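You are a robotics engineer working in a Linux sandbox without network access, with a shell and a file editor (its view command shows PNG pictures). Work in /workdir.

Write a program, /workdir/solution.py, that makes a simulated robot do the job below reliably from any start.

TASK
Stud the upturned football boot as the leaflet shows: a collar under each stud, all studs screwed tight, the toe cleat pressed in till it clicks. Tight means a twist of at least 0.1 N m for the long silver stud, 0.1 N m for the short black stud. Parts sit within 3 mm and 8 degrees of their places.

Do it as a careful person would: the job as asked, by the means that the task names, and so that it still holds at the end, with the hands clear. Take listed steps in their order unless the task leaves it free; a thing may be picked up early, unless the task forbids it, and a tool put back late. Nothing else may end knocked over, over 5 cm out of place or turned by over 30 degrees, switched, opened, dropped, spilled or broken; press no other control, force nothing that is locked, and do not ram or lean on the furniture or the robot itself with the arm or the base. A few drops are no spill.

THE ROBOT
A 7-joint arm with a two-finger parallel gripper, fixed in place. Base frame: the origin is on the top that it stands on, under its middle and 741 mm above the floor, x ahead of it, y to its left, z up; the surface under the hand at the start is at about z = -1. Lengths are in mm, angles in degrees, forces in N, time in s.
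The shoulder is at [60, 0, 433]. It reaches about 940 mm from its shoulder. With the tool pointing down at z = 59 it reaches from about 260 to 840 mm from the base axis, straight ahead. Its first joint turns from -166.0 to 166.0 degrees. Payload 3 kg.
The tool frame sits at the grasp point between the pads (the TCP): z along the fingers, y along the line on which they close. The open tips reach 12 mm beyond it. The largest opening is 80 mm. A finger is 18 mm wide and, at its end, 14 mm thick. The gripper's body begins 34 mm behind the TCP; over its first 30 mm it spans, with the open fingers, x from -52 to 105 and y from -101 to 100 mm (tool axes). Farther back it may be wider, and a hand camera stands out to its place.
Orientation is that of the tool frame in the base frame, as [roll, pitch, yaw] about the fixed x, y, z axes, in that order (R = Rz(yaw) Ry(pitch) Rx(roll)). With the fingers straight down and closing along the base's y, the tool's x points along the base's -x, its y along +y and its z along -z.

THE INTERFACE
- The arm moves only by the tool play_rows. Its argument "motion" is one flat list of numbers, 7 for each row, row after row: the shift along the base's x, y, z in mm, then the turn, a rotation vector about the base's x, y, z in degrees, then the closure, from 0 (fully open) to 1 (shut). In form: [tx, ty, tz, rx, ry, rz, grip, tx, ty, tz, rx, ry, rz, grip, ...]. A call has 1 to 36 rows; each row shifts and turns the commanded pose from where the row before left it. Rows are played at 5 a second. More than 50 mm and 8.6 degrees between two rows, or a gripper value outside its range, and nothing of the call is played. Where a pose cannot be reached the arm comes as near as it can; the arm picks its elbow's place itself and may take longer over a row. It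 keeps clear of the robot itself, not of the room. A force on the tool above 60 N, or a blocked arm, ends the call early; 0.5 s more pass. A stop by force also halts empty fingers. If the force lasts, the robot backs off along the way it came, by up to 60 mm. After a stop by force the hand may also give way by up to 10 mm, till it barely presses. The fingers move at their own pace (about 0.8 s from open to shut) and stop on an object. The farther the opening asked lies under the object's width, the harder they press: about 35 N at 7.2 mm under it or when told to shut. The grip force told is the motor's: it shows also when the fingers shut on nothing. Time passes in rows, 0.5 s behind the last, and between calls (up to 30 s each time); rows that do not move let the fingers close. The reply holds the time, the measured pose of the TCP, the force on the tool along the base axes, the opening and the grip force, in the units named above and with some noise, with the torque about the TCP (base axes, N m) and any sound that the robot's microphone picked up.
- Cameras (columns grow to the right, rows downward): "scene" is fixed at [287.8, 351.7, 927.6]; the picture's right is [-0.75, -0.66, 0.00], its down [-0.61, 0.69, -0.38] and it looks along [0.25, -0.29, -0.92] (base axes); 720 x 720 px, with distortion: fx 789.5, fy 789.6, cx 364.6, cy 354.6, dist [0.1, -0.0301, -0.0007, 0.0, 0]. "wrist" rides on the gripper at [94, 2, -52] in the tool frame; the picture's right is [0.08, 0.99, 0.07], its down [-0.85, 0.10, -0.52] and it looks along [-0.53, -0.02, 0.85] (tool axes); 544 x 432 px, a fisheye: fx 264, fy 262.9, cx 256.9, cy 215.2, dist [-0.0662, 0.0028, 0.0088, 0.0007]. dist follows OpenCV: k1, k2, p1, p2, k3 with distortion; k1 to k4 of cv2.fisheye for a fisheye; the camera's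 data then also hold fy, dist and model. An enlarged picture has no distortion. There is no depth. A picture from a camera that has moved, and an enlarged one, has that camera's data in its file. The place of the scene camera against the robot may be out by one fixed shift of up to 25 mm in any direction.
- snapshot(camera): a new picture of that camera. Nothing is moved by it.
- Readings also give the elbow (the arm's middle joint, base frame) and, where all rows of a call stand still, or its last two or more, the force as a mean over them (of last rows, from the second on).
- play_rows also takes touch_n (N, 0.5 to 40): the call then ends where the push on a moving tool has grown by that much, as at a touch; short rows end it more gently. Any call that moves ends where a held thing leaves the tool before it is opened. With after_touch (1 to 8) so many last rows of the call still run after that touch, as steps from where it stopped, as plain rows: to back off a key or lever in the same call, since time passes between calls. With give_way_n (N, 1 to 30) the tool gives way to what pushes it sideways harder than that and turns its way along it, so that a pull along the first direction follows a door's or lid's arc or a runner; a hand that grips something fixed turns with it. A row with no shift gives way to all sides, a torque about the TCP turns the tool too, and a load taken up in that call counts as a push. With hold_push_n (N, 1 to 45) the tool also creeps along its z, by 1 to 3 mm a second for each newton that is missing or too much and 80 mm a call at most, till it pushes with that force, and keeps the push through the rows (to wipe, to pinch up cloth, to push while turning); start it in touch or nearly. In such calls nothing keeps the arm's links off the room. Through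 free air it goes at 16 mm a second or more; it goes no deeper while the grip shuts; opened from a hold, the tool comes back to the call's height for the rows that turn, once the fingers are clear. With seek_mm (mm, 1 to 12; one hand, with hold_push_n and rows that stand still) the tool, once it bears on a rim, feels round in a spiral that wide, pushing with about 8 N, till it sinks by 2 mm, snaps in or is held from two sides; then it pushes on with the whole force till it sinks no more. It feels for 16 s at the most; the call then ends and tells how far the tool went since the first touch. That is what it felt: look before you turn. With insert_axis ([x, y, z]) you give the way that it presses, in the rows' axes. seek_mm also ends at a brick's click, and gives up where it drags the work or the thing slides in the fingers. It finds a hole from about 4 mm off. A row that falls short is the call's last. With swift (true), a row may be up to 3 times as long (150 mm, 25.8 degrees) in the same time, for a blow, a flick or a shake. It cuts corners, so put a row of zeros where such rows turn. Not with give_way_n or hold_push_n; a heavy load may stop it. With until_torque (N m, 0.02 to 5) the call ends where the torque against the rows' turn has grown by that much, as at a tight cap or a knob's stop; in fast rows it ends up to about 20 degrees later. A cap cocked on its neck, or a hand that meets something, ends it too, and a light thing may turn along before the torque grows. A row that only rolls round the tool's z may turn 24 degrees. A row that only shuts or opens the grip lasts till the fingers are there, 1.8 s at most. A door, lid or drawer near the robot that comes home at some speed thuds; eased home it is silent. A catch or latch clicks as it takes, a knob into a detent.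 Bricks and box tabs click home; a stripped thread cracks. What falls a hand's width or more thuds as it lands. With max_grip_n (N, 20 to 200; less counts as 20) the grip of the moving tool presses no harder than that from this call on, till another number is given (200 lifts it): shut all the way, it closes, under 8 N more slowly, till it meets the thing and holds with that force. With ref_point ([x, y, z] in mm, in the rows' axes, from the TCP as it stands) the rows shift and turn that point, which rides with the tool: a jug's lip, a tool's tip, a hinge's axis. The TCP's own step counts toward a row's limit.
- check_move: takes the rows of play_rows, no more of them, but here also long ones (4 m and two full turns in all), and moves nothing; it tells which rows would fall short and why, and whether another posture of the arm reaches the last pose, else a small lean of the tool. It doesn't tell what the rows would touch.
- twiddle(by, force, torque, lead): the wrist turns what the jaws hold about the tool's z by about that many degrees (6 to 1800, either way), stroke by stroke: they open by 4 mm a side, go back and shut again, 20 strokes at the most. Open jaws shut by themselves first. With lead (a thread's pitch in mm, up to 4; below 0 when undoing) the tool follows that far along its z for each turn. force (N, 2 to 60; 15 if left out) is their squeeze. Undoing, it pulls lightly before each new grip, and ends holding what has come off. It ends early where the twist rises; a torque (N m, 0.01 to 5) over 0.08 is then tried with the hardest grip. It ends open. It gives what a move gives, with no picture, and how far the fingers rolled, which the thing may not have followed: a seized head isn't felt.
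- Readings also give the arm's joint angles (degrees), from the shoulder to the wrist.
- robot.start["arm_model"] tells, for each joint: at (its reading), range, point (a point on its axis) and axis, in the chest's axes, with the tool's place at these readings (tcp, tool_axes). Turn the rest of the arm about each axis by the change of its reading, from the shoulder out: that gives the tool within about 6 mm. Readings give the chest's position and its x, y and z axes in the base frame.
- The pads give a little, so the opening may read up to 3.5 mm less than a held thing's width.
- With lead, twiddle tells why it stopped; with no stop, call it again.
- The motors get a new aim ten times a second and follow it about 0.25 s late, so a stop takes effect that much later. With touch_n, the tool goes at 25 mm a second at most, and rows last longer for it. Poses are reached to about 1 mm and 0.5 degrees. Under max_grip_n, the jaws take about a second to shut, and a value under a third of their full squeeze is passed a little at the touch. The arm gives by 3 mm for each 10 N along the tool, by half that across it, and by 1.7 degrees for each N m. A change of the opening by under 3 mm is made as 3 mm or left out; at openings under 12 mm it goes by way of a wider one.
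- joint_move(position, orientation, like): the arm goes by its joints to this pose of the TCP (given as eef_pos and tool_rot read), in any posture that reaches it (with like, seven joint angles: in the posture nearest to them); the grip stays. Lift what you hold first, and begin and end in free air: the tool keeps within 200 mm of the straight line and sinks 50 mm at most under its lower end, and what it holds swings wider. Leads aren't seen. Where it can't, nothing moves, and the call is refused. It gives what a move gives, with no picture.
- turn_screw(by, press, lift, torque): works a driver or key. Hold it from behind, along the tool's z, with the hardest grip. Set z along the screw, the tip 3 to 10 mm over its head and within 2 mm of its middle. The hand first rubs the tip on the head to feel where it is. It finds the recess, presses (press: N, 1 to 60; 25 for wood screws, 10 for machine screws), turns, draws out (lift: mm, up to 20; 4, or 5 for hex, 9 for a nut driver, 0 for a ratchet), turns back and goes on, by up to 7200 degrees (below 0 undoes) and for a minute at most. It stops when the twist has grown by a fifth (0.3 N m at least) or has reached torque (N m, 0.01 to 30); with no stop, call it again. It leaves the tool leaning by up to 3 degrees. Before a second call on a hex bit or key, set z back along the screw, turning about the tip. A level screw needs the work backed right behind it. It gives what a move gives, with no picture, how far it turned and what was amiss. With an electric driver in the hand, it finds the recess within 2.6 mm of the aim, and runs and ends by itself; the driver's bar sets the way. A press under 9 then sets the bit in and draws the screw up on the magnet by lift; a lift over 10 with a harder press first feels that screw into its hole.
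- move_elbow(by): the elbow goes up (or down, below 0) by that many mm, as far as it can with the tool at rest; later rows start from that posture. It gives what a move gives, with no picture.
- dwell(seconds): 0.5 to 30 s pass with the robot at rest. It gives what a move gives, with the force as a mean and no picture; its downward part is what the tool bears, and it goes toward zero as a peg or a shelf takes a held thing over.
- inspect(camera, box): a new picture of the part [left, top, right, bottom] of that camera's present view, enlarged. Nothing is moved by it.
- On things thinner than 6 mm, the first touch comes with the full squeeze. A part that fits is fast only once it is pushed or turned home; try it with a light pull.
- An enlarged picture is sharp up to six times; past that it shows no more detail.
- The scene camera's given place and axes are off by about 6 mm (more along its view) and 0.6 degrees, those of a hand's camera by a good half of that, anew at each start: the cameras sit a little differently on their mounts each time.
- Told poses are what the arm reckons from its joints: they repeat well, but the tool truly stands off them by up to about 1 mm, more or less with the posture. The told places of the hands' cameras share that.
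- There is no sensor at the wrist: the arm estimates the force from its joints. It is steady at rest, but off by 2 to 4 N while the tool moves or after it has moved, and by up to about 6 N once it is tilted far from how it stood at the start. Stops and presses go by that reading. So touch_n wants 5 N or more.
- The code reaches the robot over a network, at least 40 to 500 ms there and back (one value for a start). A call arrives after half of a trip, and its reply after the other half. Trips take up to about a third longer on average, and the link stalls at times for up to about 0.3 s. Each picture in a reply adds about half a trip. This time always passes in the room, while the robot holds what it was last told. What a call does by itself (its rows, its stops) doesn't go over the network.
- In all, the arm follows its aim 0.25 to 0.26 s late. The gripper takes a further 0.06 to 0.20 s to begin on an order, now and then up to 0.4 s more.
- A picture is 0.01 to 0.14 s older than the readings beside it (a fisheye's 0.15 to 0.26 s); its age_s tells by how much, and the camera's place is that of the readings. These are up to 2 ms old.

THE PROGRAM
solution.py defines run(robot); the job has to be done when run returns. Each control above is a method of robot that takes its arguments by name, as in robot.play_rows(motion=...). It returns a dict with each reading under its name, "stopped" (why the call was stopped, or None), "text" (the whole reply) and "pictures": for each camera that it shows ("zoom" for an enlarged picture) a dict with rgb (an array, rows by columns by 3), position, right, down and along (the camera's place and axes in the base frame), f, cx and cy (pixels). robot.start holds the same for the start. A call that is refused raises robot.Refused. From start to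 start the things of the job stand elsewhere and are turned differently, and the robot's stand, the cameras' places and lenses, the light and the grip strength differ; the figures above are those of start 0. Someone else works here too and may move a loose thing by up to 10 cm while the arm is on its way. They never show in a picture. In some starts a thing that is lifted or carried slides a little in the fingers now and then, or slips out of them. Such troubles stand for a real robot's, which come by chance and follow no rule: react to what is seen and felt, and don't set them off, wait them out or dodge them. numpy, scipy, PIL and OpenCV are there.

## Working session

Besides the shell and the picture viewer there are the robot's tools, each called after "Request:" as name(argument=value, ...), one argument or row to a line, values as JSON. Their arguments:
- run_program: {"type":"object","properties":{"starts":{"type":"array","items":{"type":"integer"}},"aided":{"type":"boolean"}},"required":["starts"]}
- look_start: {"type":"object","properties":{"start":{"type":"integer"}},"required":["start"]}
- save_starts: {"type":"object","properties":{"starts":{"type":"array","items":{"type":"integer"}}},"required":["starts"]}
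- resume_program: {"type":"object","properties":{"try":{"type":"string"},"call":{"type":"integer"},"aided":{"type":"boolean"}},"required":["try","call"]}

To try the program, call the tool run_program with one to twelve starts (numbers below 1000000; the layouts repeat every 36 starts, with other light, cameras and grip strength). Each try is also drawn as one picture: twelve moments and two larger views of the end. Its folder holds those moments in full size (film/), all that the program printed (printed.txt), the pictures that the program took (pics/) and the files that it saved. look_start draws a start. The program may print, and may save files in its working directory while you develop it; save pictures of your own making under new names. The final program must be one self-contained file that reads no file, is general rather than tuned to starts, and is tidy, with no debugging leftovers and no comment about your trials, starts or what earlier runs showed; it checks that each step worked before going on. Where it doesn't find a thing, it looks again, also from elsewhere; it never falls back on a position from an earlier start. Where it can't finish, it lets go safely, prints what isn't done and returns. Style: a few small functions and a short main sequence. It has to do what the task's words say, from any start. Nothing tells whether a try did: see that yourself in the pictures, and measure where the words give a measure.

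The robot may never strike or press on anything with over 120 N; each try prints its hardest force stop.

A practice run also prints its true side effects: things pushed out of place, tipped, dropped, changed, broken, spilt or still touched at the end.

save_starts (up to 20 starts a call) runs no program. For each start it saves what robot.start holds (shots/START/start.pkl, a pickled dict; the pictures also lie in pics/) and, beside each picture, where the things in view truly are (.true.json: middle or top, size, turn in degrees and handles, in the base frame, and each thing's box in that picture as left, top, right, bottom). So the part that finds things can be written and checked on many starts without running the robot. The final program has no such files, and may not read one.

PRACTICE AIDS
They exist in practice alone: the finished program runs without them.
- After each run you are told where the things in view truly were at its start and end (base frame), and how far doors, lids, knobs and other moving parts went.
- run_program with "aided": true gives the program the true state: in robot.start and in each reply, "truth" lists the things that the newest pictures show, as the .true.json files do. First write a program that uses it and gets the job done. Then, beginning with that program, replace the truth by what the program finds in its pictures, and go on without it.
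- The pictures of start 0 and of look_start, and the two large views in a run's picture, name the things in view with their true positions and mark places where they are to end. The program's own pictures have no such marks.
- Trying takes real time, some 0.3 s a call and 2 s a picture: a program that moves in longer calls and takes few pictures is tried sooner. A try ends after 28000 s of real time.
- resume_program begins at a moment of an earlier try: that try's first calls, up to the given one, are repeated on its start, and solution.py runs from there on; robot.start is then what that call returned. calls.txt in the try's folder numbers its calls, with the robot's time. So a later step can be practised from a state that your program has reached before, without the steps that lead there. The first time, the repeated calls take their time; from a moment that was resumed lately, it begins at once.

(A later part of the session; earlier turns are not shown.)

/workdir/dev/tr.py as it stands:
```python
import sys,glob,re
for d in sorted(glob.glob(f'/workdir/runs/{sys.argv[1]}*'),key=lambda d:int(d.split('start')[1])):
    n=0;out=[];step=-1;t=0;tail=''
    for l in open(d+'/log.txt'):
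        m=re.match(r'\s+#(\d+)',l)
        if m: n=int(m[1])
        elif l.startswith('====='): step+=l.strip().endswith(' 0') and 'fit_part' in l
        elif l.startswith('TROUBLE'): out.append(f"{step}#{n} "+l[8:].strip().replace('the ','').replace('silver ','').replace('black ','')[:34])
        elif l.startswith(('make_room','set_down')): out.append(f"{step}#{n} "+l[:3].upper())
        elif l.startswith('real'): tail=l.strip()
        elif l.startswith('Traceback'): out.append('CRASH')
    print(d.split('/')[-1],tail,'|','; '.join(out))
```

Request:
run_program(
  starts=[3,7,9,20,22,33,21,17,29,11,12,31],
)

```text
start 3: the program ran to its end; ended at 2476 s after 692 calls; force stops 0; side effects: none; picture: runs/028_start3/film.png
truly, at the start (base frame, mm): blue stud collar middle [443.0, 340.0, 7.0], turned -114.0 degrees; blue stud collar middle [296.0, 252.0, 7.0], turned -51.0 degrees; orange stud collar middle [324.0, 366.0, 7.0], turned 130.0 degrees; orange stud collar middle [263.0, 342.0, -5.0], turned 106.0 degrees; orange stud collar middle [595.0, 352.0, 7.0], turned 8.0 degrees; orange stud collar middle [310.0, 403.0, -5.0], turned 85.0 degrees; long silver stud middle [774.0, 241.0, 21.0], turned -131.0 degrees; long silver stud middle [730.0, 288.0, 21.0], turned 90.0 degrees; short black stud middle [729.0, 243.0, 19.0], turned 115.0 degrees; short black stud middle [727.0, 198.0, 19.0], turned -6.0 degrees; short black stud middle [772.0, 196.0, 19.0], turned 131.0 degrees; short black stud middle [775.0, 286.0, 19.0], turned -2.0 degrees; white toe cleat middle [340.0, 174.0, 18.0], turned 176.0 degrees; football boot stand middle [548.0, 249.0, 61.0], turned -2.0 degrees; studding board middle [548.0, 249.0, 4.0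], turned -2.0 degrees; studding leaflet middle [510.0, 521.0, 124.0], turned 2.0 degrees
truly, at the end (base frame, mm): blue stud collar middle [461.0, 208.0, 116.0], turned -27.0 degrees; blue stud collar middle [463.0, 247.0, 116.0], turned -53.0 degrees; orange stud collar middle [625.0, 245.0, 116.0], turned 121.0 degrees; orange stud collar middle [622.0, 191.0, 117.0], turned 110.0 degrees; orange stud collar middle [577.0, 251.0, 116.0], turned 4.0 degrees; orange stud collar middle [574.0, 195.0, 117.0], turned 140.0 degrees; long silver stud middle [461.0, 208.0, 125.0], turned 130.0 degrees; long silver stud middle [463.0, 247.0, 125.0], turned -35.0 degrees; short black stud middle [599.0, 363.0, 10.0], turned -50.0 degrees; short black stud middle [576.0, 250.0, 123.0], turned -107.0 degrees; short black stud middle [625.0, 245.0, 123.0], turned -3.0 degrees; short black stud middle [776.0, 285.0, 19.0], turned -2.0 degrees; white toe cleat middle [340.0, 174.0, 18.0], turned 176.0 degrees; football boot stand middle [550.0, 223.0, 61.0], turned -3.0 degrees; studding board middle [548.0, 249.0, 4.0], turned -2.0 degrees; studding leaflet middle [510.0, 521.0, 124.0], turned 2.0 degrees
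Not fitted: 3 x black stud, 1 x cleat (a pose is out of reach).

start 7: the program ran to its end; ended at 5325 s after 3685 calls; force stops 0; side effects: none; picture: runs/028_start7/film.png
truly, at the start (base frame, mm): blue stud collar middle [288.0, 522.0, 12.0], turned -147.0 degrees; blue stud collar middle [407.0, 246.0, 12.0], turned -119.0 degrees; orange stud collar middle [370.0, 391.0, 12.0], turned -8.0 degrees; orange stud collar middle [405.0, 556.0, 12.0], turned 118.0 degrees; orange stud collar middle [237.0, 638.0, -1.0], turned 44.0 degrees; orange stud collar middle [432.0, 444.0, -1.0], turned -111.0 degrees; long silver stud middle [314.0, -20.0, 16.0], turned -82.0 degrees; long silver stud middle [270.0, 63.0, 31.0], turned 119.0 degrees; short black stud middle [311.0, 47.0, 31.0], turned -132.0 degrees; short black stud middle [343.0, 60.0, 31.0], turned -88.0 degrees; short black stud middle [263.0, -12.0, 16.0], turned 135.0 degrees; short black stud middle [335.0, 15.0, 31.0], turned -123.0 degrees; white toe cleat middle [181.0, 500.0, 24.0], turned 90.0 degrees
truly, at the end (base frame, mm): blue stud collar middle [246.0, 379.0, 133.0], turned -142.0 degrees; blue stud collar middle [204.0, 369.0, 133.0], turned -102.0 degrees; orange stud collar middle [285.0, 260.0, 133.0], turned 109.0 degrees; orange stud collar middle [227.0, 246.0, 133.0], turned 126.0 degrees; orange stud collar middle [296.0, 208.0, 133.0], turned 13.0 degrees; orange stud collar middle [224.0, 310.0, 133.0], turned 156.0 degrees; long silver stud middle [204.0, 369.0, 142.0], turned 23.0 degrees; long silver stud middle [246.0, 380.0, 142.0], turned 27.0 degrees; short black stud middle [311.0, 47.0, 31.0], turned -132.0 degrees; short black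 stud middle [343.0, 60.0, 31.0], turned -88.0 degrees; short black stud middle [263.0, -12.0, 16.0], turned 135.0 degrees; short black stud middle [335.0, 14.0, 31.0], turned -123.0 degrees; white toe cleat middle [182.0, 500.0, 24.0], turned 90.0 degrees; football boot stand middle [249.0, 280.0, 71.0], turned -76.0 degrees; studding board middle [276.0, 275.0, 9.0], turned -89.0 degrees; studding leaflet middle [546.0, 279.0, 127.0], turned -89.0 degrees
Not fitted: 1 x orange collar, 4 x black stud, 1 x cleat (a pose is out of reach).

start 9: the program ran to its end; ended at 2690 s after 522 calls; force stops 0; side effects: none; picture: runs/028_start9/film.png
truly, at the start (base frame, mm): blue stud collar middle [285.0, 357.0, 8.0], turned -160.0 degrees; blue stud collar middle [417.0, 420.0, -4.0], turned -87.0 degrees; orange stud collar middle [320.0, 384.0, 8.0], turned 124.0 degrees; orange stud collar middle [308.0, 292.0, 8.0], turned -69.0 degrees; orange stud collar middle [122.0, 244.0, -4.0], turned 44.0 degrees; orange stud collar middle [590.0, 359.0, 8.0], turned 135.0 degrees; long silver stud middle [740.0, 262.0, 21.0], turned -48.0 degrees; long silver stud middle [696.0, 220.0, 21.0], turned -1.0 degrees; short black stud middle [697.0, 263.0, 19.0], turned -1.0 degrees; short black stud middle [698.0, 307.0, 19.0], turned 48.0 degrees; short black stud middle [739.0, 219.0, 19.0], turned -69.0 degrees; short black stud middle [741.0, 306.0, 19.0], turned 15.0 degrees; white toe cleat middle [324.0, 191.0, 18.0], turned -1.0 degrees; football boot stand middle [523.0, 267.0, 59.0], turned -1.0 degrees; blue work t-shirt middle [43.0, 399.0, 36.0], its own corners (two of the hem, then the upper outer ends) [[49.0, 305.0, -4.0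], [24.0, 410.0, -6.0], [170.0, 316.0, 5.0], [-18.0, 331.0, -6.0]], the middle of its top edge [77.0, 508.0, -3.0], 12% lying open; studding leaflet middle [513.0, 545.0, 125.0], turned -2.0 degrees
truly, at the end (base frame, mm): blue stud collar middle [438.0, 259.0, 113.0], turned -152.0 degrees; blue stud collar middle [437.0, 221.0, 113.0], turned -86.0 degrees; orange stud collar middle [594.0, 260.0, 113.0], turned 123.0 degrees; orange stud collar middle [547.0, 264.0, 113.0], turned -64.0 degrees; orange stud collar middle [122.0, 244.0, -4.0], turned 44.0 degrees; orange stud collar middle [546.0, 212.0, 113.0], turned 172.0 degrees; long silver stud middle [438.0, 259.0, 121.0], turned -113.0 degrees; long silver stud middle [437.0, 221.0, 121.0], turned -74.0 degrees; short black stud middle [697.0, 263.0, 19.0], turned -1.0 degrees; short black stud middle [698.0, 306.0, 19.0], turned 48.0 degrees; short black stud middle [739.0, 219.0, 19.0], turned -69.0 degrees; short black stud middle [741.0, 306.0, 19.0], turned 15.0 degrees; white toe cleat middle [324.0, 191.0, 18.0], turned -1.0 degrees; football boot stand middle [522.0, 238.0, 59.0], turned -1.0 degrees; studding board middle [523.0, 267.0, 5.0], turned -1.0 degrees; studding leaflet middle [513.0, 545.0, 125.0], turned -2.0 degrees
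Not fitted: 1 x orange collar, 4 x black stud, 1 x cleat (there is no room to take the orange collar).

start 20: the program ran to its end; ended at 2067 s after 622 calls; force stops 0; side effects: none; picture: runs/028_start20/film.png
truly, at the start (base frame, mm): blue stud collar middle [393.0, 652.0, 4.0], turned 41.0 degrees; blue stud collar middle [315.0, 613.0, 10.0], turned 144.0 degrees; orange stud collar middle [326.0, 541.0, 10.0], turned -120.0 degrees; orange stud collar middle [391.0, 269.0, 10.0], turned 133.0 degrees; orange stud collar middle [298.0, 712.0, -3.0], turned -169.0 degrees; orange stud collar middle [395.0, 387.0, 10.0], turned -12.0 degrees; long silver stud middle [277.0, 127.0, 24.0], turned -56.0 degrees; long silver stud middle [324.0, 125.0, 24.0], turned 91.0 degrees; short black stud middle [280.0, 174.0, 22.0], turned -41.0 degrees; short black stud middle [327.0, 172.0, 22.0], turned -57.0 degrees; short black stud middle [230.0, 130.0, 22.0], turned 40.0 degrees; short black stud middle [233.0, 177.0, 22.0], turned -174.0 degrees; white toe cleat middle [217.0, 584.0, 21.0], turned 87.0 degrees; studding leaflet middle [565.0, 417.0, 126.0], turned -97.0 degrees; football boot stand middle [291.0, 364.0, 66.0], turned -93.0 degrees; studding board middle [291.0, 364.0, 6.0], turned -93.0 degrees
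truly, at the end (base frame, mm): blue stud collar middle [250.0, 457.0, 124.0], turned 56.0 degrees; blue stud collar middle [291.0, 455.0, 124.0], turned 152.0 degrees; orange stud collar middle [292.0, 336.0, 124.0], turned -106.0 degrees; orange stud collar middle [235.0, 339.0, 124.0], turned 133.0 degrees; orange stud collar middle [229.0, 288.0, 124.0], turned -168.0 degrees; orange stud collar middle [286.0, 285.0, 124.0], turned -12.0 degrees; long silver stud middle [249.0, 457.0, 133.0], turned 79.0 degrees; long silver stud middle [290.0, 455.0, 133.0], turned -119.0 degrees; short black stud middle [229.0, 288.0, 131.0], turned 131.0 degrees; short black stud middle [292.0, 335.0, 131.0], turned 99.0 degrees; short black stud middle [286.0, 284.0, 131.0], turned -164.0 degrees; short black stud middle [235.0, 339.0, 131.0], turned -168.0 degrees; white toe cleat middle [252.0, 249.0, 121.0], turned -93.0 degrees; football boot stand middle [264.0, 364.0, 66.0], turned -93.0 degrees; studding board middle [291.0, 364.0, 6.0], turned -93.0 degrees; studding leaflet middle [565.0, 417.0, 126.0], turned -97.0 degrees

start 22: the program ran to its end; ended at 2180 s after 663 calls; force stops 0; side effects: none; picture: runs/028_start22/film.png
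truly, at the start (base frame, mm): blue stud collar middle [379.0, 288.0, 14.0], turned -151.0 degrees; blue stud collar middle [552.0, 461.0, 14.0], turned 180.0 degrees; orange stud collar middle [493.0, 446.0, 14.0], turned 29.0 degrees; orange stud collar middle [339.0, 340.0, 14.0], turned 28.0 degrees; orange stud collar middle [243.0, 268.0, 2.0], turned -174.0 degrees; orange stud collar middle [437.0, 457.0, 14.0], turned 119.0 degrees; long silver stud middle [763.0, 344.0, 30.0], turned 35.0 degrees; long silver stud middle [808.0, 394.0, 30.0], turned 70.0 degrees; short black stud middle [811.0, 346.0, 27.0], turned -75.0 degrees; short black stud middle [766.0, 296.0, 27.0], turned -135.0 degrees; short black stud middle [814.0, 298.0, 27.0], turned 3.0 degrees; short black stud middle [761.0, 391.0, 27.0], turned -75.0 degrees; white toe cleat middle [357.0, 232.0, 26.0], turned -177.0 degrees; blue work t-shirt middle [82.0, 427.0, 41.0], its own corners (two of the hem, then the upper outer ends) [[95.0, 334.0, 1.0], [62.0, 437.0, -1.0], [215.0, 354.0, 10.0], [26.0, 355.0, -1.0]], the middle of its top edge [108.0, 539.0, 2.0], 12% lying open
truly, at the end (base frame, mm): blue stud collar middle [476.0, 338.0, 131.0], turned -135.0 degrees; blue stud collar middle [481.0, 296.0, 131.0], turned -168.0 degrees; orange stud collar middle [594.0, 360.0, 131.0], turned 38.0 degrees; orange stud collar middle [646.0, 364.0, 131.0], turned 30.0 degrees; orange stud collar middle [601.0, 303.0, 131.0], turned -172.0 degrees; orange stud collar middle [653.0, 306.0, 131.0], turned 113.0 degrees; long silver stud middle [475.0, 338.0, 140.0], turned 119.0 degrees; long silver stud middle [480.0, 296.0, 140.0], turned -160.0 degrees; short black stud middle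 [601.0, 303.0, 138.0], turned -14.0 degrees; short black stud middle [594.0, 361.0, 138.0], turned -70.0 degrees; short black stud middle [646.0, 364.0, 138.0], turned 91.0 degrees; short black stud middle [653.0, 306.0, 138.0], turned 3.0 degrees; white toe cleat middle [687.0, 336.0, 128.0], turned -173.0 degrees; football boot stand middle [571.0, 328.0, 72.0], turned 7.0 degrees; studding board middle [590.0, 332.0, 11.0], turned 3.0 degrees; studding leaflet middle [509.0, 602.0, 130.0], turned 4.0 degrees

start 33: the program ran to its end; ended at 1787 s after 543 calls; force stops 0; side effects: none; picture: runs/028_start33/film.png
truly, at the start (base frame, mm): blue stud collar middle [284.0, 283.0, 12.0], turned -163.0 degrees; blue stud collar middle [259.0, 388.0, 12.0], turned 108.0 degrees; orange stud collar middle [616.0, 426.0, 12.0], turned 175.0 degrees; orange stud collar middle [413.0, 392.0, 12.0], turned -21.0 degrees; orange stud collar middle [160.0, 267.0, -1.0], turned 54.0 degrees; orange stud collar middle [298.0, 408.0, 12.0], turned 70.0 degrees; long silver stud middle [730.0, 358.0, 27.0], turned -116.0 degrees; long silver stud middle [737.0, 260.0, 27.0], turned 3.0 degrees; short black stud middle [734.0, 310.0, 25.0], turned -54.0 degrees; short black stud middle [783.0, 313.0, 25.0], turned -61.0 degrees; short black stud middle [797.0, 284.0, 30.0], turned 49.0 degrees; short black stud middle [780.0, 362.0, 25.0], turned -79.0 degrees; white toe cleat middle [316.0, 190.0, 24.0], turned 8.0 degrees; football boot stand middle [529.0, 294.0, 71.0], turned 4.0 degrees; blue work t-shirt middle [45.0, 386.0, 38.0], its own corners (two of the hem, then the upper outer ends) [[59.0, 293.0, -2.0], [26.0, 395.0, -4.0],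 [179.0, 314.0, 7.0], [-10.0, 313.0, -4.0]], the middle of its top edge [70.0, 498.0, -1.0], 12% lying open; studding board middle [535.0, 296.0, 9.0], turned 4.0 degrees
truly, at the end (base frame, mm): blue stud collar middle [434.0, 267.0, 132.0], turned -162.0 degrees; blue stud collar middle [432.0, 310.0, 132.0], turned 116.0 degrees; orange stud collar middle [609.0, 326.0, 132.0], turned 176.0 degrees; orange stud collar middle [559.0, 266.0, 132.0], turned -20.0 degrees; orange stud collar middle [554.0, 326.0, 132.0], turned 47.0 degrees; orange stud collar middle [613.0, 267.0, 132.0], turned 78.0 degrees; long silver stud middle [431.0, 309.0, 141.0], turned -120.0 degrees; long silver stud middle [434.0, 267.0, 141.0], turned 2.0 degrees; short black stud middle [609.0, 327.0, 139.0], turned -88.0 degrees; short black stud middle [555.0, 326.0, 139.0], turned -62.0 degrees; short black stud middle [612.0, 267.0, 139.0], turned 75.0 degrees; short black stud middle [559.0, 266.0, 139.0], turned -92.0 degrees; white toe cleat middle [649.0, 296.0, 129.0], turned 3.0 degrees; football boot stand middle [529.0, 294.0, 71.0], turned 4.0 degrees; studding board middle [535.0, 296.0, 9.0], turned 4.0 degrees; studding leaflet middle [560.0, 573.0, 127.0], turned 6.0 degrees

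start 21: the program ran to its end; ended at 901 s after 226 calls; force stops 0; side effects: none; picture: runs/028_start21/film.png
truly, at the start (base frame, mm): blue stud collar middle [652.0, 253.0, 13.0], turned 132.0 degrees; blue stud collar middle [582.0, 338.0, 13.0], turned -76.0 degrees; orange stud collar middle [577.0, 70.0, 2.0], turned 115.0 degrees; orange stud collar middle [749.0, 257.0, 2.0], turned -56.0 degrees; orange stud collar middle [702.0, 425.0, 2.0], turned 40.0 degrees; orange stud collar middle [735.0, 207.0, 2.0], turned 23.0 degrees; long silver stud middle [369.0, 1.0, 27.0], turned 106.0 degrees; long silver stud middle [338.0, 32.0, 27.0], turned 32.0 degrees; short black stud middle [307.0, 62.0, 25.0], turned -7.0 degrees; short black stud middle [307.0, 1.0, 25.0], turned 4.0 degrees; short black stud middle [276.0, 31.0, 25.0], turned 74.0 degrees; short black stud middle [338.0, -30.0, 25.0], turned -3.0 degrees; white toe cleat middle [543.0, 354.0, 24.0], turned -136.0 degrees; football boot stand middle [461.0, 156.0, 65.0], turned -135.0 degrees; studding board middle [461.0, 156.0, 11.0], turned -135.0 degrees; studding leaflet middle [653.0, -34.0, 131.0], turned -135.0 degrees
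truly, at the end (base frame, mm): blue stud collar middle [509.0, 229.0, 119.0], turned 142.0 degrees; blue stud collar middle [536.0, 202.0, 119.0], turned -87.0 degrees; orange stud collar middle [577.0, 70.0, 2.0], turned 115.0 degrees; orange stud collar middle [749.0, 257.0, 2.0], turned -56.0 degrees; orange stud collar middle [702.0, 425.0, 2.0], turned 40.0 degrees; orange stud collar middle [735.0, 207.0, 2.0], turned 23.0 degrees; long silver stud middle [369.0, 1.0, 27.0], turned 106.0 degrees; long silver stud middle [535.0, 203.0, 127.0], turned -112.0 degrees; short black stud middle [307.0, 62.0, 25.0], turned -7.0 degrees; short black stud middle [307.0, 1.0, 25.0], turned 4.0 degrees; short black stud middle [276.0, 31.0, 25.0], turned 74.0 degrees; short black stud middle [338.0, -30.0, 25.0], turned -3.0 degrees; white toe cleat middle [543.0, 354.0, 24.0], turned -136.0 degrees; football boot stand middle [462.0, 156.0, 65.0], turned -135.0 degrees; studding board middle [461.0, 156.0, 11.0], turned -135.0 degrees; studding leaflet middle [653.0, -34.0, 131.0], turned -135.0 degrees
Not fitted: 2 x silver stud, 4 x orange collar, 4 x black stud, 1 x cleat (a pose is out of reach).

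start 17: the program ran to its end; ended at 3883 s after 951 calls; force stops 0; side effects: none; picture: runs/028_start17/film.png
truly, at the start (base frame, mm): blue stud collar middle [393.0, -334.0, 7.0], turned 122.0 degrees; blue stud collar middle [636.0, -361.0, 2.0], turned 130.0 degrees; orange stud collar middle [657.0, -293.0, 7.0], turned -6.0 degrees; orange stud collar middle [698.0, -278.0, 7.0], turned 16.0 degrees; orange stud collar middle [775.0, -229.0, -5.0], turned -95.0 degrees; orange stud collar middle [593.0, -181.0, 7.0], turned 155.0 degrees; long silver stud middle [228.0, -213.0, 22.0], turned 134.0 degrees; long silver stud middle [182.0, -165.0, 22.0], turned 132.0 degrees; short black stud middle [181.0, -212.0, 20.0], turned -47.0 degrees; short black stud middle [227.0, -261.0, 20.0], turned 85.0 degrees; short black stud middle [229.0, -166.0, 20.0], turned -168.0 degrees; short black stud middle [180.0, -260.0, 20.0], turned 134.0 degrees; white toe cleat middle [635.0, -134.0, 19.0], turned -1.0 degrees; football boot stand middle [418.0, -217.0, 64.0], turned 179.0 degrees; studding board middle [418.0, -217.0, 4.0], turned 179.0 degrees
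truly, at the end (base frame, mm): blue stud collar middle [506.0, -189.0, 122.0], turned 94.0 degrees; blue stud collar middle [509.0, -231.0, 122.0], turned -42.0 degrees; orange stud collar middle [391.0, -248.0, 122.0], turned 0.0 degrees; orange stud collar middle [336.0, -192.0, 122.0], turned 20.0 degrees; orange stud collar middle [340.0, -249.0, 122.0], turned -96.0 degrees; orange stud collar middle [387.0, -191.0, 122.0], turned 145.0 degrees; long silver stud middle [506.0, -189.0, 131.0], turned 75.0 degrees; long silver stud middle [509.0, -230.0, 131.0], turned 70.0 degrees; short black stud middle [391.0, -248.0, 129.0], turned -144.0 degrees; short black stud middle [340.0, -249.0, 129.0], turned -9.0 degrees; short black stud middle [335.0, -191.0, 129.0], turned -80.0 degrees; short black stud middle [387.0, -191.0, 129.0], turned 39.0 degrees; white toe cleat middle [448.0, -197.0, 132.0], turned 171.0 degrees; football boot stand middle [415.0, -216.0, 64.0], turned -176.0 degrees; studding board middle [418.0, -217.0, 4.0], turned 179.0 degrees; studding leaflet middle [361.0, -483.0, 124.0], turned -178.0 degrees
Not fitted: 1 x cleat (there is no room to take the cleat).

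start 29: the program ran to its end; ended at 2371 s after 603 calls; force stops 0; side effects: none; picture: runs/028_start29/film.png
truly, at the start (base frame, mm): blue stud collar middle [472.0, -430.0, 16.0], turned -57.0 degrees; blue stud collar middle [546.0, -371.0, 16.0], turned 142.0 degrees; orange stud collar middle [575.0, -438.0, 16.0], turned 118.0 degrees; orange stud collar middle [610.0, -390.0, 16.0], turned 134.0 degrees; orange stud collar middle [651.0, -300.0, 16.0], turned 73.0 degrees; orange stud collar middle [522.0, -413.0, 16.0], turned -43.0 degrees; long silver stud middle [160.0, -341.0, 31.0], turned -84.0 degrees; long silver stud middle [111.0, -337.0, 31.0], turned -114.0 degrees; short black stud middle [116.0, -288.0, 29.0], turned 158.0 degrees; short black stud middle [164.0, -292.0, 29.0], turned 175.0 degrees; short black stud middle [119.0, -239.0, 29.0], turned 94.0 degrees; short black stud middle [169.0, -243.0, 29.0], turned 134.0 degrees; white toe cleat middle [593.0, -237.0, 28.0], turned -5.0 degrees; football boot stand middle [367.0, -308.0, 75.0], turned 175.0 degrees; studding board middle [362.0, -309.0, 13.0], turned 175.0 degrees; studding leaflet middle [372.0, -569.0, 132.0], turned 174.0 degrees
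truly, at the end (base frame, mm): blue stud collar middle [465.0, -271.0, 136.0], turned -17.0 degrees; blue stud collar middle [460.0, -314.0, 136.0], turned 129.0 degrees; orange stud collar middle [342.0, -250.0, 136.0], turned 139.0 degrees; orange stud collar middle [335.0, -310.0, 136.0], turned 135.0 degrees; orange stud collar middle [289.0, -241.0, 136.0], turned 69.0 degrees; orange stud collar middle [283.0, -301.0, 136.0], turned -62.0 degrees; long silver stud middle [460.0, -313.0, 145.0], turned -93.0 degrees; long silver stud middle [465.0, -271.0, 145.0], turned -110.0 degrees; short black stud middle [336.0, -310.0, 143.0], turned 156.0 degrees; short black stud middle [283.0, -301.0, 143.0], turned 129.0 degrees; short black stud middle [342.0, -250.0, 143.0], turned 58.0 degrees; short black stud middle [289.0, -241.0, 143.0], turned 148.0 degrees; white toe cleat middle [248.0, -264.0, 133.0], turned 175.0 degrees; football boot stand middle [367.0, -282.0, 75.0], turned 174.0 degrees; studding board middle [362.0, -308.0, 13.0], turned 175.0 degrees; studding leaflet middle [372.0, -569.0, 132.0], turned 174.0 degrees

start 11: the program ran to its end; ended at 2535 s after 632 calls; force stops 0; side effects: none; picture: runs/028_start11/film.png
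truly, at the start (base frame, mm): blue stud collar middle [620.0, 430.0, 8.0], turned -37.0 degrees; blue stud collar middle [617.0, 361.0, 8.0], turned 90.0 degrees; orange stud collar middle [547.0, 402.0, 8.0], turned -21.0 degrees; orange stud collar middle [673.0, 432.0, -3.0], turned -44.0 degrees; orange stud collar middle [691.0, 525.0, -3.0], turned 156.0 degrees; orange stud collar middle [657.0, 264.0, -3.0], turned -47.0 degrees; long silver stud middle [376.0, 78.0, 22.0], turned 92.0 degrees; long silver stud middle [343.0, 105.0, 22.0], turned 72.0 degrees; short black stud middle [310.0, 133.0, 20.0], turned 7.0 degrees; short black stud middle [316.0, 72.0, 20.0], turned 81.0 degrees; short black stud middle [282.0, 100.0, 20.0], turned 103.0 degrees; short black stud middle [349.0, 44.0, 20.0], turned -54.0 degrees; white toe cleat middle [522.0, 441.0, 19.0], turned 50.0 degrees; football boot stand middle [456.0, 239.0, 60.0], turned -130.0 degrees; studding board middle [456.0, 239.0, 5.0], turned -130.0 degrees
truly, at the end (base frame, mm): blue stud collar middle [497.0, 314.0, 113.0], turned -35.0 degrees; blue stud collar middle [526.0, 289.0, 113.0], turned 91.0 degrees; orange stud collar middle [462.0, 200.0, 113.0], turned -21.0 degrees; orange stud collar middle [430.0, 166.0, 113.0], turned -43.0 degrees; orange stud collar middle [422.0, 234.0, 113.0], turned 112.0 degrees; orange stud collar middle [390.0, 200.0, 113.0], turned -47.0 degrees; long silver stud middle [497.0, 313.0, 121.0], turned -83.0 degrees; long silver stud middle [526.0, 289.0, 121.0], turned -104.0 degrees; short black stud middle [389.0, 200.0, 119.0], turned -169.0 degrees; short black stud middle [421.0, 234.0, 119.0], turned -96.0 degrees; short black stud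 middle [462.0, 200.0, 119.0], turned -76.0 degrees; short black stud middle [430.0, 166.0, 119.0], turned 119.0 degrees; white toe cleat middle [386.0, 159.0, 111.0], turned 50.0 degrees; football boot stand middle [457.0, 236.0, 60.0], turned -130.0 degrees; studding board middle [456.0, 238.0, 5.0], turned -130.0 degrees; studding leaflet middle [632.0, 16.0, 126.0], turned -130.0 degrees

start 12: the program ran to its end; ended at 3600 s after 866 calls; force stops 1, the hardest at 60 N; side effects: none; picture: runs/028_start12/film.png
truly, at the start (base frame, mm): blue stud collar middle [644.0, -220.0, 12.0], turned 2.0 degrees; blue stud collar middle [763.0, -110.0, 12.0], turned 151.0 degrees; orange stud collar middle [719.0, -90.0, 12.0], turned -158.0 degrees; orange stud collar middle [572.0, -229.0, 12.0], turned -10.0 degrees; orange stud collar middle [795.0, -69.0, 0.0], turned 67.0 degrees; orange stud collar middle [732.0, -213.0, 12.0], turned 11.0 degrees; long silver stud middle [269.0, -168.0, 26.0], turned -61.0 degrees; long silver stud middle [310.0, -76.0, 26.0], turned -171.0 degrees; short black stud middle [312.0, -121.0, 24.0], turned 159.0 degrees; short black stud middle [314.0, -166.0, 24.0], turned -145.0 degrees; short black stud middle [265.0, -78.0, 24.0], turned 66.0 degrees; short black stud middle [267.0, -123.0, 24.0], turned 18.0 degrees; white toe cleat middle [697.0, -20.0, 23.0], turned 5.0 degrees; football boot stand middle [494.0, -113.0, 66.0], turned -177.0 degrees; studding board middle [494.0, -113.0, 9.0], turned -177.0 degrees
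truly, at the end (base frame, mm): blue stud collar middle [578.0, -94.0, 122.0], turned 44.0 degrees; blue stud collar middle [573.0, -55.0, 122.0], turned 150.0 degrees; orange stud collar middle [465.0, -116.0, 122.0], turned -164.0 degrees; orange stud collar middle [409.0, -64.0, 122.0], turned -16.0 degrees; orange stud collar middle [459.0, -61.0, 122.0], turned 62.0 degrees; orange stud collar middle [416.0, -119.0, 122.0], turned 1.0 degrees; long silver stud middle [578.0, -94.0, 130.0], turned 32.0 degrees; long silver stud middle [573.0, -55.0, 130.0], turned 166.0 degrees; short black stud middle [459.0, -61.0, 128.0], turned -98.0 degrees; short black stud middle [465.0, -116.0, 128.0], turned -56.0 degrees; short black stud middle [410.0, -64.0, 128.0], turned 14.0 degrees; short black stud middle [416.0, -119.0, 128.0], turned 136.0 degrees; white toe cleat middle [517.0, -69.0, 131.0], turned 171.0 degrees; football boot stand middle [487.0, -85.0, 66.0], turned -173.0 degrees; studding board middle [494.0, -113.0, 9.0], turned -177.0 degrees; studding leaflet middle [512.0, -383.0, 129.0], turned -175.0 degrees
Not fitted: 1 x cleat (the cleat is not where it was).

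start 31: the program ran to its end; ended at 2220 s after 621 calls; force stops 0; side effects: none; picture: runs/028_start31/film.png
truly, at the start (base frame, mm): blue stud collar middle [693.0, -235.0, 9.0], turned -32.0 degrees; blue stud collar middle [617.0, -202.0, 9.0], turned -43.0 degrees; orange stud collar middle [434.0, -332.0, -3.0], turned -96.0 degrees; orange stud collar middle [704.0, -283.0, 9.0], turned -145.0 degrees; orange stud collar middle [796.0, -169.0, -3.0], turned -108.0 degrees; orange stud collar middle [574.0, -277.0, 9.0], turned -156.0 degrees; long silver stud middle [272.0, -236.0, 23.0], turned -102.0 degrees; long silver stud middle [225.0, -146.0, 23.0], turned -10.0 degrees; short black stud middle [271.0, -191.0, 21.0], turned 130.0 degrees; short black stud middle [226.0, -191.0, 21.0], turned -162.0 degrees; short black stud middle [271.0, -145.0, 21.0], turned -57.0 degrees; short black stud middle [226.0, -237.0, 21.0], turned 102.0 degrees; white toe cleat middle [661.0, -103.0, 20.0], turned -174.0 degrees; football boot stand middle [454.0, -189.0, 63.0], turned -179.0 degrees; studding board middle [454.0, -189.0, 6.0], turned -179.0 degrees; studding leaflet middle [525.0, -463.0, 126.0], turned 179.0 degrees
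truly, at the end (base frame, mm): blue stud collar middle [541.0, -130.0, 120.0], turned -39.0 degrees; blue stud collar middle [541.0, -169.0, 120.0], turned -43.0 degrees; orange stud collar middle [377.0, -122.0, 120.0], turned -109.0 degrees; orange stud collar middle [427.0, -179.0, 120.0], turned -153.0 degrees; orange stud collar middle [426.0, -124.0, 120.0], turned -107.0 degrees; orange stud collar middle [377.0, -177.0, 120.0], turned -155.0 degrees; long silver stud middle [541.0, -169.0, 128.0], turned 22.0 degrees; long silver stud middle [541.0, -130.0, 128.0], turned -118.0 degrees; short black stud middle [426.0, -124.0, 126.0], turned -111.0 degrees; short black stud middle [427.0, -179.0, 126.0], turned -5.0 degrees; short black stud middle [376.0, -122.0, 126.0], turned -98.0 degrees; short black stud middle [377.0, -177.0, 126.0], turned -130.0 degrees; white toe cleat middle [341.0, -147.0, 117.0], turned -175.0 degrees; football boot stand middle [452.0, -150.0, 63.0], turned -179.0 degrees; studding board middle [454.0, -189.0, 6.0], turned -179.0 degrees; studding leaflet middle [525.0, -463.0, 126.0], turned 179.0 degrees
```

```bash
cd /workdir && ls && python3 dev/tr.py 028 | cut -c1-220 | head -120
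```

```text
__pycache__
dev
mk.sh
pics
runs
shots
solution.py
src
start0
view
028_start3 real 4073.73 cpu 140.62 | 1#72 MAK; 6#277 SET; 6#305 SET; 9#500 stud does not come tight; 9#550 stud does not come tight; 9#550 stud does not come tight; 9#604 stud does not go in; 9#612 sole is not felt where
028_start7 real 8183.04 cpu 2579.91 | 1#78 MAK; 2#131 SET; 3#188 MAK; 3#200 SET; 3#223 stud is not where it was; 3#266 a pose is out of reach; 3#277 stud is not where it was; 3#318 a pose is out of reach; 3#336 there is 
028_start9 real 5343.32 cpu 2171.68 | 2#113 stud is not where it was; 5#255 MAK; 7#317 MAK; 7#317 there is no room to take orange co; 7#360 there is no room to take orange co; 7#414 orange collar is not where it was; 7#4
028_start11 real 4047.65 cpu 614.88 | 11#532 MAK; 11#532 there is no room to take stud
028_start12 real 6313.07 cpu 1689.02 | 3#151 MAK; 3#178 SET; 3#198 stud is not where it was; 7#345 MAK; 11#553 MAK; 11#567 MAK; 12#644 SET; 12#667 cleat is not where it was; 12#698 cleat is not where it was; 12#721 cleat
028_start17 real 6720.56 cpu 2111.29 | 1#90 blue collar is not where it was; 1#95 MAK; 1#115 blue collar is not where it was; 2#165 stud is not where it was; 11#538 MAK; 12#619 SET; 12#644 cleat is not where it was; 12#6
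028_start20 real 3417.25 cpu 300.30 | 1#88 SET; 5#263 orange collar is not where it was; 5#267 MAK
028_start21 real 1530.89 cpu 94.21 | 2#121 stud and its place are not seen wh; 2#193 stud does not come tight; 2#213 a pose is out of reach; 2#213 a pose is out of reach; 2#214 a pose is out of reach; 2#215 a pose is out
028_start22 real 3533.98 cpu 195.53 | 1#74 MAK; 2#116 MAK; 3#181 MAK; 3#198 MAK; 3#235 a pose is out of reach
028_start29 real 3835.60 cpu 269.62 | 1#81 MAK; 4#217 orange collar is not where it was; 5#253 hand is stopped on its way
028_start31 real 3683.15 cpu 299.62 | 3#161 MAK; 3#179 stud is not where it was; 7#325 MAK
028_start33 real 2990.43 cpu 164.88 | 11#450 SET
```

```bash
cd /workdir && wc -l src/* && cat src/00_head.py src/25_arm.py
```

```text
   44 src/00_head.py
  217 src/10_view.py
   53 src/20_shapes.py
  204 src/25_arm.py
   76 src/30_find.py
  231 src/40_bench.py
  134 src/50_room.py
  207 src/60_fetch.py
  175 src/70_fit.py
   62 src/80_main.py
 1403 total
"""Stud an upturned football boot: collars, screwed studs and a pressed-in toe cleat.

Lengths are in mm, angles in degrees.  All things are found by matching edge models to the
pictures.  The models are drawn at scale 1; the scale of the set is measured on the boot.
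"""
import collections
import contextlib
import itertools
from dataclasses import dataclass, replace

import cv2
import numpy as np
from scipy import ndimage
from scipy.optimize import least_squares
from scipy.spatial import ConvexHull
from scipy.spatial.transform import Rotation

UP = np.array([0.0, 0.0, 1.0])


class Trouble(Exception):
    """A step did not work."""


def turn(*rotvec):
    return Rotation.from_rotvec(rotvec, degrees=True).as_matrix()


def unit(v):
    return v / (np.linalg.norm(v, axis=-1, keepdims=True) + 1e-12)


def bearing(v):
    return float(np.degrees(np.arctan2(v[1], v[0])))


def wrap(angle, period=360):
    return (angle + period / 2) % period - period / 2


def grid(*axes):
    return np.array(list(itertools.product(*axes)), float)




# ---------------------------------------------------------------- the arm

SHOULDER, LIMBS = np.array([60.0, 0.0, 433.0]), np.array([327, 393])
TIP, HOVER, START_TURN, TORQUE = 12.0, 30.0, 45, 0.2


def tool_axes(heading, pitch=0.0):
    """Fingers down, the camera toward `heading`; a positive pitch raises the camera."""
    return turn(0, 0, heading) @ turn(0, -pitch, 0) @ np.diag([1, -1, -1])


def attitude(hand):
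    """Heading and pitch."""
    return bearing(hand.R[:, 1]) + 90, bearing([-hand.R[2, 2], hand.R[2, 0]])


def hand_at(p, R):
    return Thing("hand", np.asarray(p, float), R, 1.0)


def shifted(thing, shift):
    return replace(thing, p=thing.p + shift)


def raised(thing, height):
    return shifted(thing, height * UP)


def motion_between(a, b):
    """The shift and the turn that lead from one pose to another."""
    return np.r_[b.p - a.p, Rotation.from_matrix(b.R @ a.R.T).as_rotvec(True)]


def to_polar(hand):
    """Azimuth, radius, height, two angles of lean, and the last joint's spin from the middle of its range."""
    azimuth = bearing(hand.p - SHOULDER)
    R = turn(0, 0, -azimuth) @ hand.R
    lean = unit(np.cross(R[:, 2], UP)) * (180 - hand.tilt)
    spin = wrap(225 - bearing(turn(*-lean) @ R[:, 0]))
    return np.array([azimuth, np.hypot(*(hand.p - SHOULDER)[:2]), hand.p[2], *lean[:2], spin])


def from_polar(azimuth, radius, z, lean_x, lean_y, spin):
    about = turn(0, 0, azimuth)
    return hand_at(SHOULDER * [1, 1, 0] + about @ [radius, 0, z], about @ turn(lean_x, lean_y, 0) @ tool_axes(225 - spin))


def wrist(hand):
    flange = hand.world([0, 0, -207])
    return flange + hand.R[:, :2] @ unit(hand.local(SHOULDER)[:2]) * 88


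def posture(hand):
    """About the joint angles for a pose, with the elbow straight up."""
    azimuth, _, _, _, lean, spin = to_polar(hand)
    reach = wrist(hand) - SHOULDER
    far, rise = np.linalg.norm(reach), np.degrees(np.arcsin(unit(reach)[2]))
    a, b = np.degrees(np.arccos(np.clip((far ** 2 + LIMBS ** 2 - LIMBS[::-1] ** 2) / (2 * far * LIMBS), -1, 1)))
    return np.array([azimuth, 75.4 - rise - a, 0, a + b + 26.7, 0, 77.9 + rise - b + lean, spin - 45])


def route(start, goal, height):
    """Poses up to a height, across and down again; near the base the hand keeps off and leans out."""
    corners = np.array([to_polar(hand) for hand in (start, start, goal, goal)])
    corners[1:3, 2] = max(height, start.p[2], goal.p[2])
    poses = []
    for a, b in zip(corners, corners[1:]):
        count = int(np.linalg.norm((b - a) / [3, 35, 35, 5, 5, 7]) + 1.9)
        for q, p in zip(np.linspace(a, b, count), np.linspace(from_polar(*a).p, from_polar(*b).p, count) - SHOULDER):
            q[:2] = bearing(p), max(np.hypot(*p[:2]), min(q[1], 330))
            while posture(from_polar(*q))[3] > 167 and q[4] < 40:
                q[4] += 2
            poses.append(from_polar(*q))
    return poses + [goal]


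class Arm:
    def __init__(self, robot):
        self.robot, self.reply = robot, robot.start
        self.aim, self.gap = self.hand, self.opening
        view = View.of(robot.start["pictures"]["wrist"])
        self.lens = replace(view, pos=self.hand.local(view.pos), axes=self.hand.R.T @ view.axes)
        self.mount, self.skin = np.zeros(6), body_skin(self.lens)
        self.load, self.span, self.failed, self.sounds = None, 0.0, [], ""

    @property
    def hand(self):
        return hand_at(self.reply["eef_pos"], Rotation.from_euler("xyz", self.reply["tool_rot"], True).as_matrix())

    @property
    def opening(self):
        return self.reply["opening"]

    @property
    def held(self):
        return replace(self.load, p=self.hand.world(self.load.p), R=self.hand.R @ self.load.R)

    def holds(self, part):
        self.load = replace(part, p=self.hand.local(part.p), R=self.hand.R.T @ part.R)

    def bringing(self, point, R):
        """The hand, with axes R, that brings the held part to a point."""
        return hand_at(point - R @ self.load.p, R)

    @contextlib.contextmanager
    def attempt(self, hand):
        """Remember a pose as one to avoid if what is done there fails."""
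        try:
            yield
        except Trouble:
            self.failed.append(hand)
            raise

    def play(self, steps, **options):
        """Play shifts and turns; tells whether they were stopped."""
        for i in range(0, len(steps), 36):
            self.reply = self.robot.play_rows(motion=self.rows(steps[i:i + 36]), **options)
            self.sounds += self.reply["text"].partition("heard:")[2].partition("\n")[0]
            if "out of reach" in self.reply["text"]:
                self.aim = self.hand
                raise Trouble("a pose is out of reach")
            if self.reply["stopped"]:
                self.aim = self.hand
                return True
        return False

    def rows(self, steps):
        return [float(x) for step in steps for x in (*step, max(0, 1 - self.gap / 80))]

    def follow(self, poses, step=45, rest=0, **options):
        steps = []
        for pose in poses:
            move = motion_between(self.aim, pose)
            count = int(max(np.linalg.norm(move[:3]) / step, np.linalg.norm(move[3:]) / 8.4)) + 1
            steps += [move / count] * count
            self.aim = pose
        stopped = self.play(steps + [np.zeros(6)] * rest, **options)
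        drift = 0.3 * motion_between(self.aim, self.hand)
        self.aim = hand_at(self.aim.p + drift[:3], turn(*drift[3:]) @ self.aim.R)
        return stopped

    def reaches(self, goal, *further):
        """Whether the joints allow the way to a pose and on from there; only leaning ones are in doubt."""
        poses = [self.aim, *route(self.aim, goal, 230)[::-4][::-1], *further]
        steps = list(map(motion_between, poses, poses[1:]))
        return goal.tilt > 172 or "would fall short" not in self.robot.check_move(motion=self.rows(steps))

    def go(self, goal, height, **descent):
        poses = route(self.aim, goal, height)
        summit = max(range(len(poses)), key=lambda i: (round(poses[i].p[2]), i))
        if self.follow(poses[:summit]) or self.square_elbow() or self.follow(poses[summit:], rest=2, **descent):
            raise Trouble("the hand is stopped on its way")

    def square_elbow(self):
        """Undo the slow twist that the shoulder joints take on against each other."""
        if abs(self.reply["joint angles"][2]) > 35 and abs(to_polar(self.aim)[3]) < 8:
            self.follow([raised(self.aim, max(0, 250 - self.aim.p[2]))])
            with contextlib.suppress(self.robot.Refused):
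                self.reply = self.robot.joint_move(
                    position=self.aim.p.tolist(), like=posture(self.aim).tolist(),
                    orientation=Rotation.from_matrix(self.aim.R).as_euler("xyz", True).tolist())

    def touch_down(self, hand, step=1):
        """Go straight down toward a pose; tells whether something was met."""
        met = self.follow([hand], step=step, touch_n=6)
        if met and np.hypot(*(self.hand.p - hand.p)[:2]) < 2:
            self.aim = raised(hand, self.hand.p[2] - hand.p[2])
        return met

    def lower(self, hand, beyond=0):
        """Feel the way down to a pose, or a little beyond it, slowly at the end; gives the height over it."""
        if not self.touch_down(raised(hand, 4), 3.5):
            self.touch_down(raised(hand, -beyond))
        return self.hand.p[2] - hand.p[2]

    def lift(self, height):
        self.follow([raised(self.aim, height)], step=12, rest=2)

    def jaws(self, gap, force=20):
        self.gap = gap
        self.play([np.zeros(6)] * 2, max_grip_n=force)

    def twiddle(self, by):
        """Turn what stands between the jaws; tells whether it has come tight."""
        self.reply = self.robot.twiddle(by=by, lead=0.8, force=30, torque=TORQUE)
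        self.aim = self.hand
        return "rose to the torque" in self.reply["text"]

    def look(self, point=None, half=30):
        """The wrist camera's picture, or an enlarged one of `half` mm to each side of a point."""
        if point is None:
            return remount(View.of(self.robot.snapshot(camera="wrist")["pictures"]["wrist"]), self.mount)
        size = np.array(self.lens.rgb.shape[1::-1])
        spot = self.hand.local(point)
        reach = np.clip(self.lens.focal[0] * np.arctan(half / np.linalg.norm(spot - self.lens.pos)), 40, 170)
        middle = np.clip(self.lens.project(spot), reach, size - reach)
        reply = self.robot.inspect(camera="wrist", box=[int(x) for x in (*(middle - reach), *(middle + reach))])
        return remount(View.of(reply["pictures"]["zoom"]), self.mount)


def remount(view, change):
    return replace(view, pos=view.pos + view.axes @ change[:3], axes=view.axes @ turn(*change[3:]))
```

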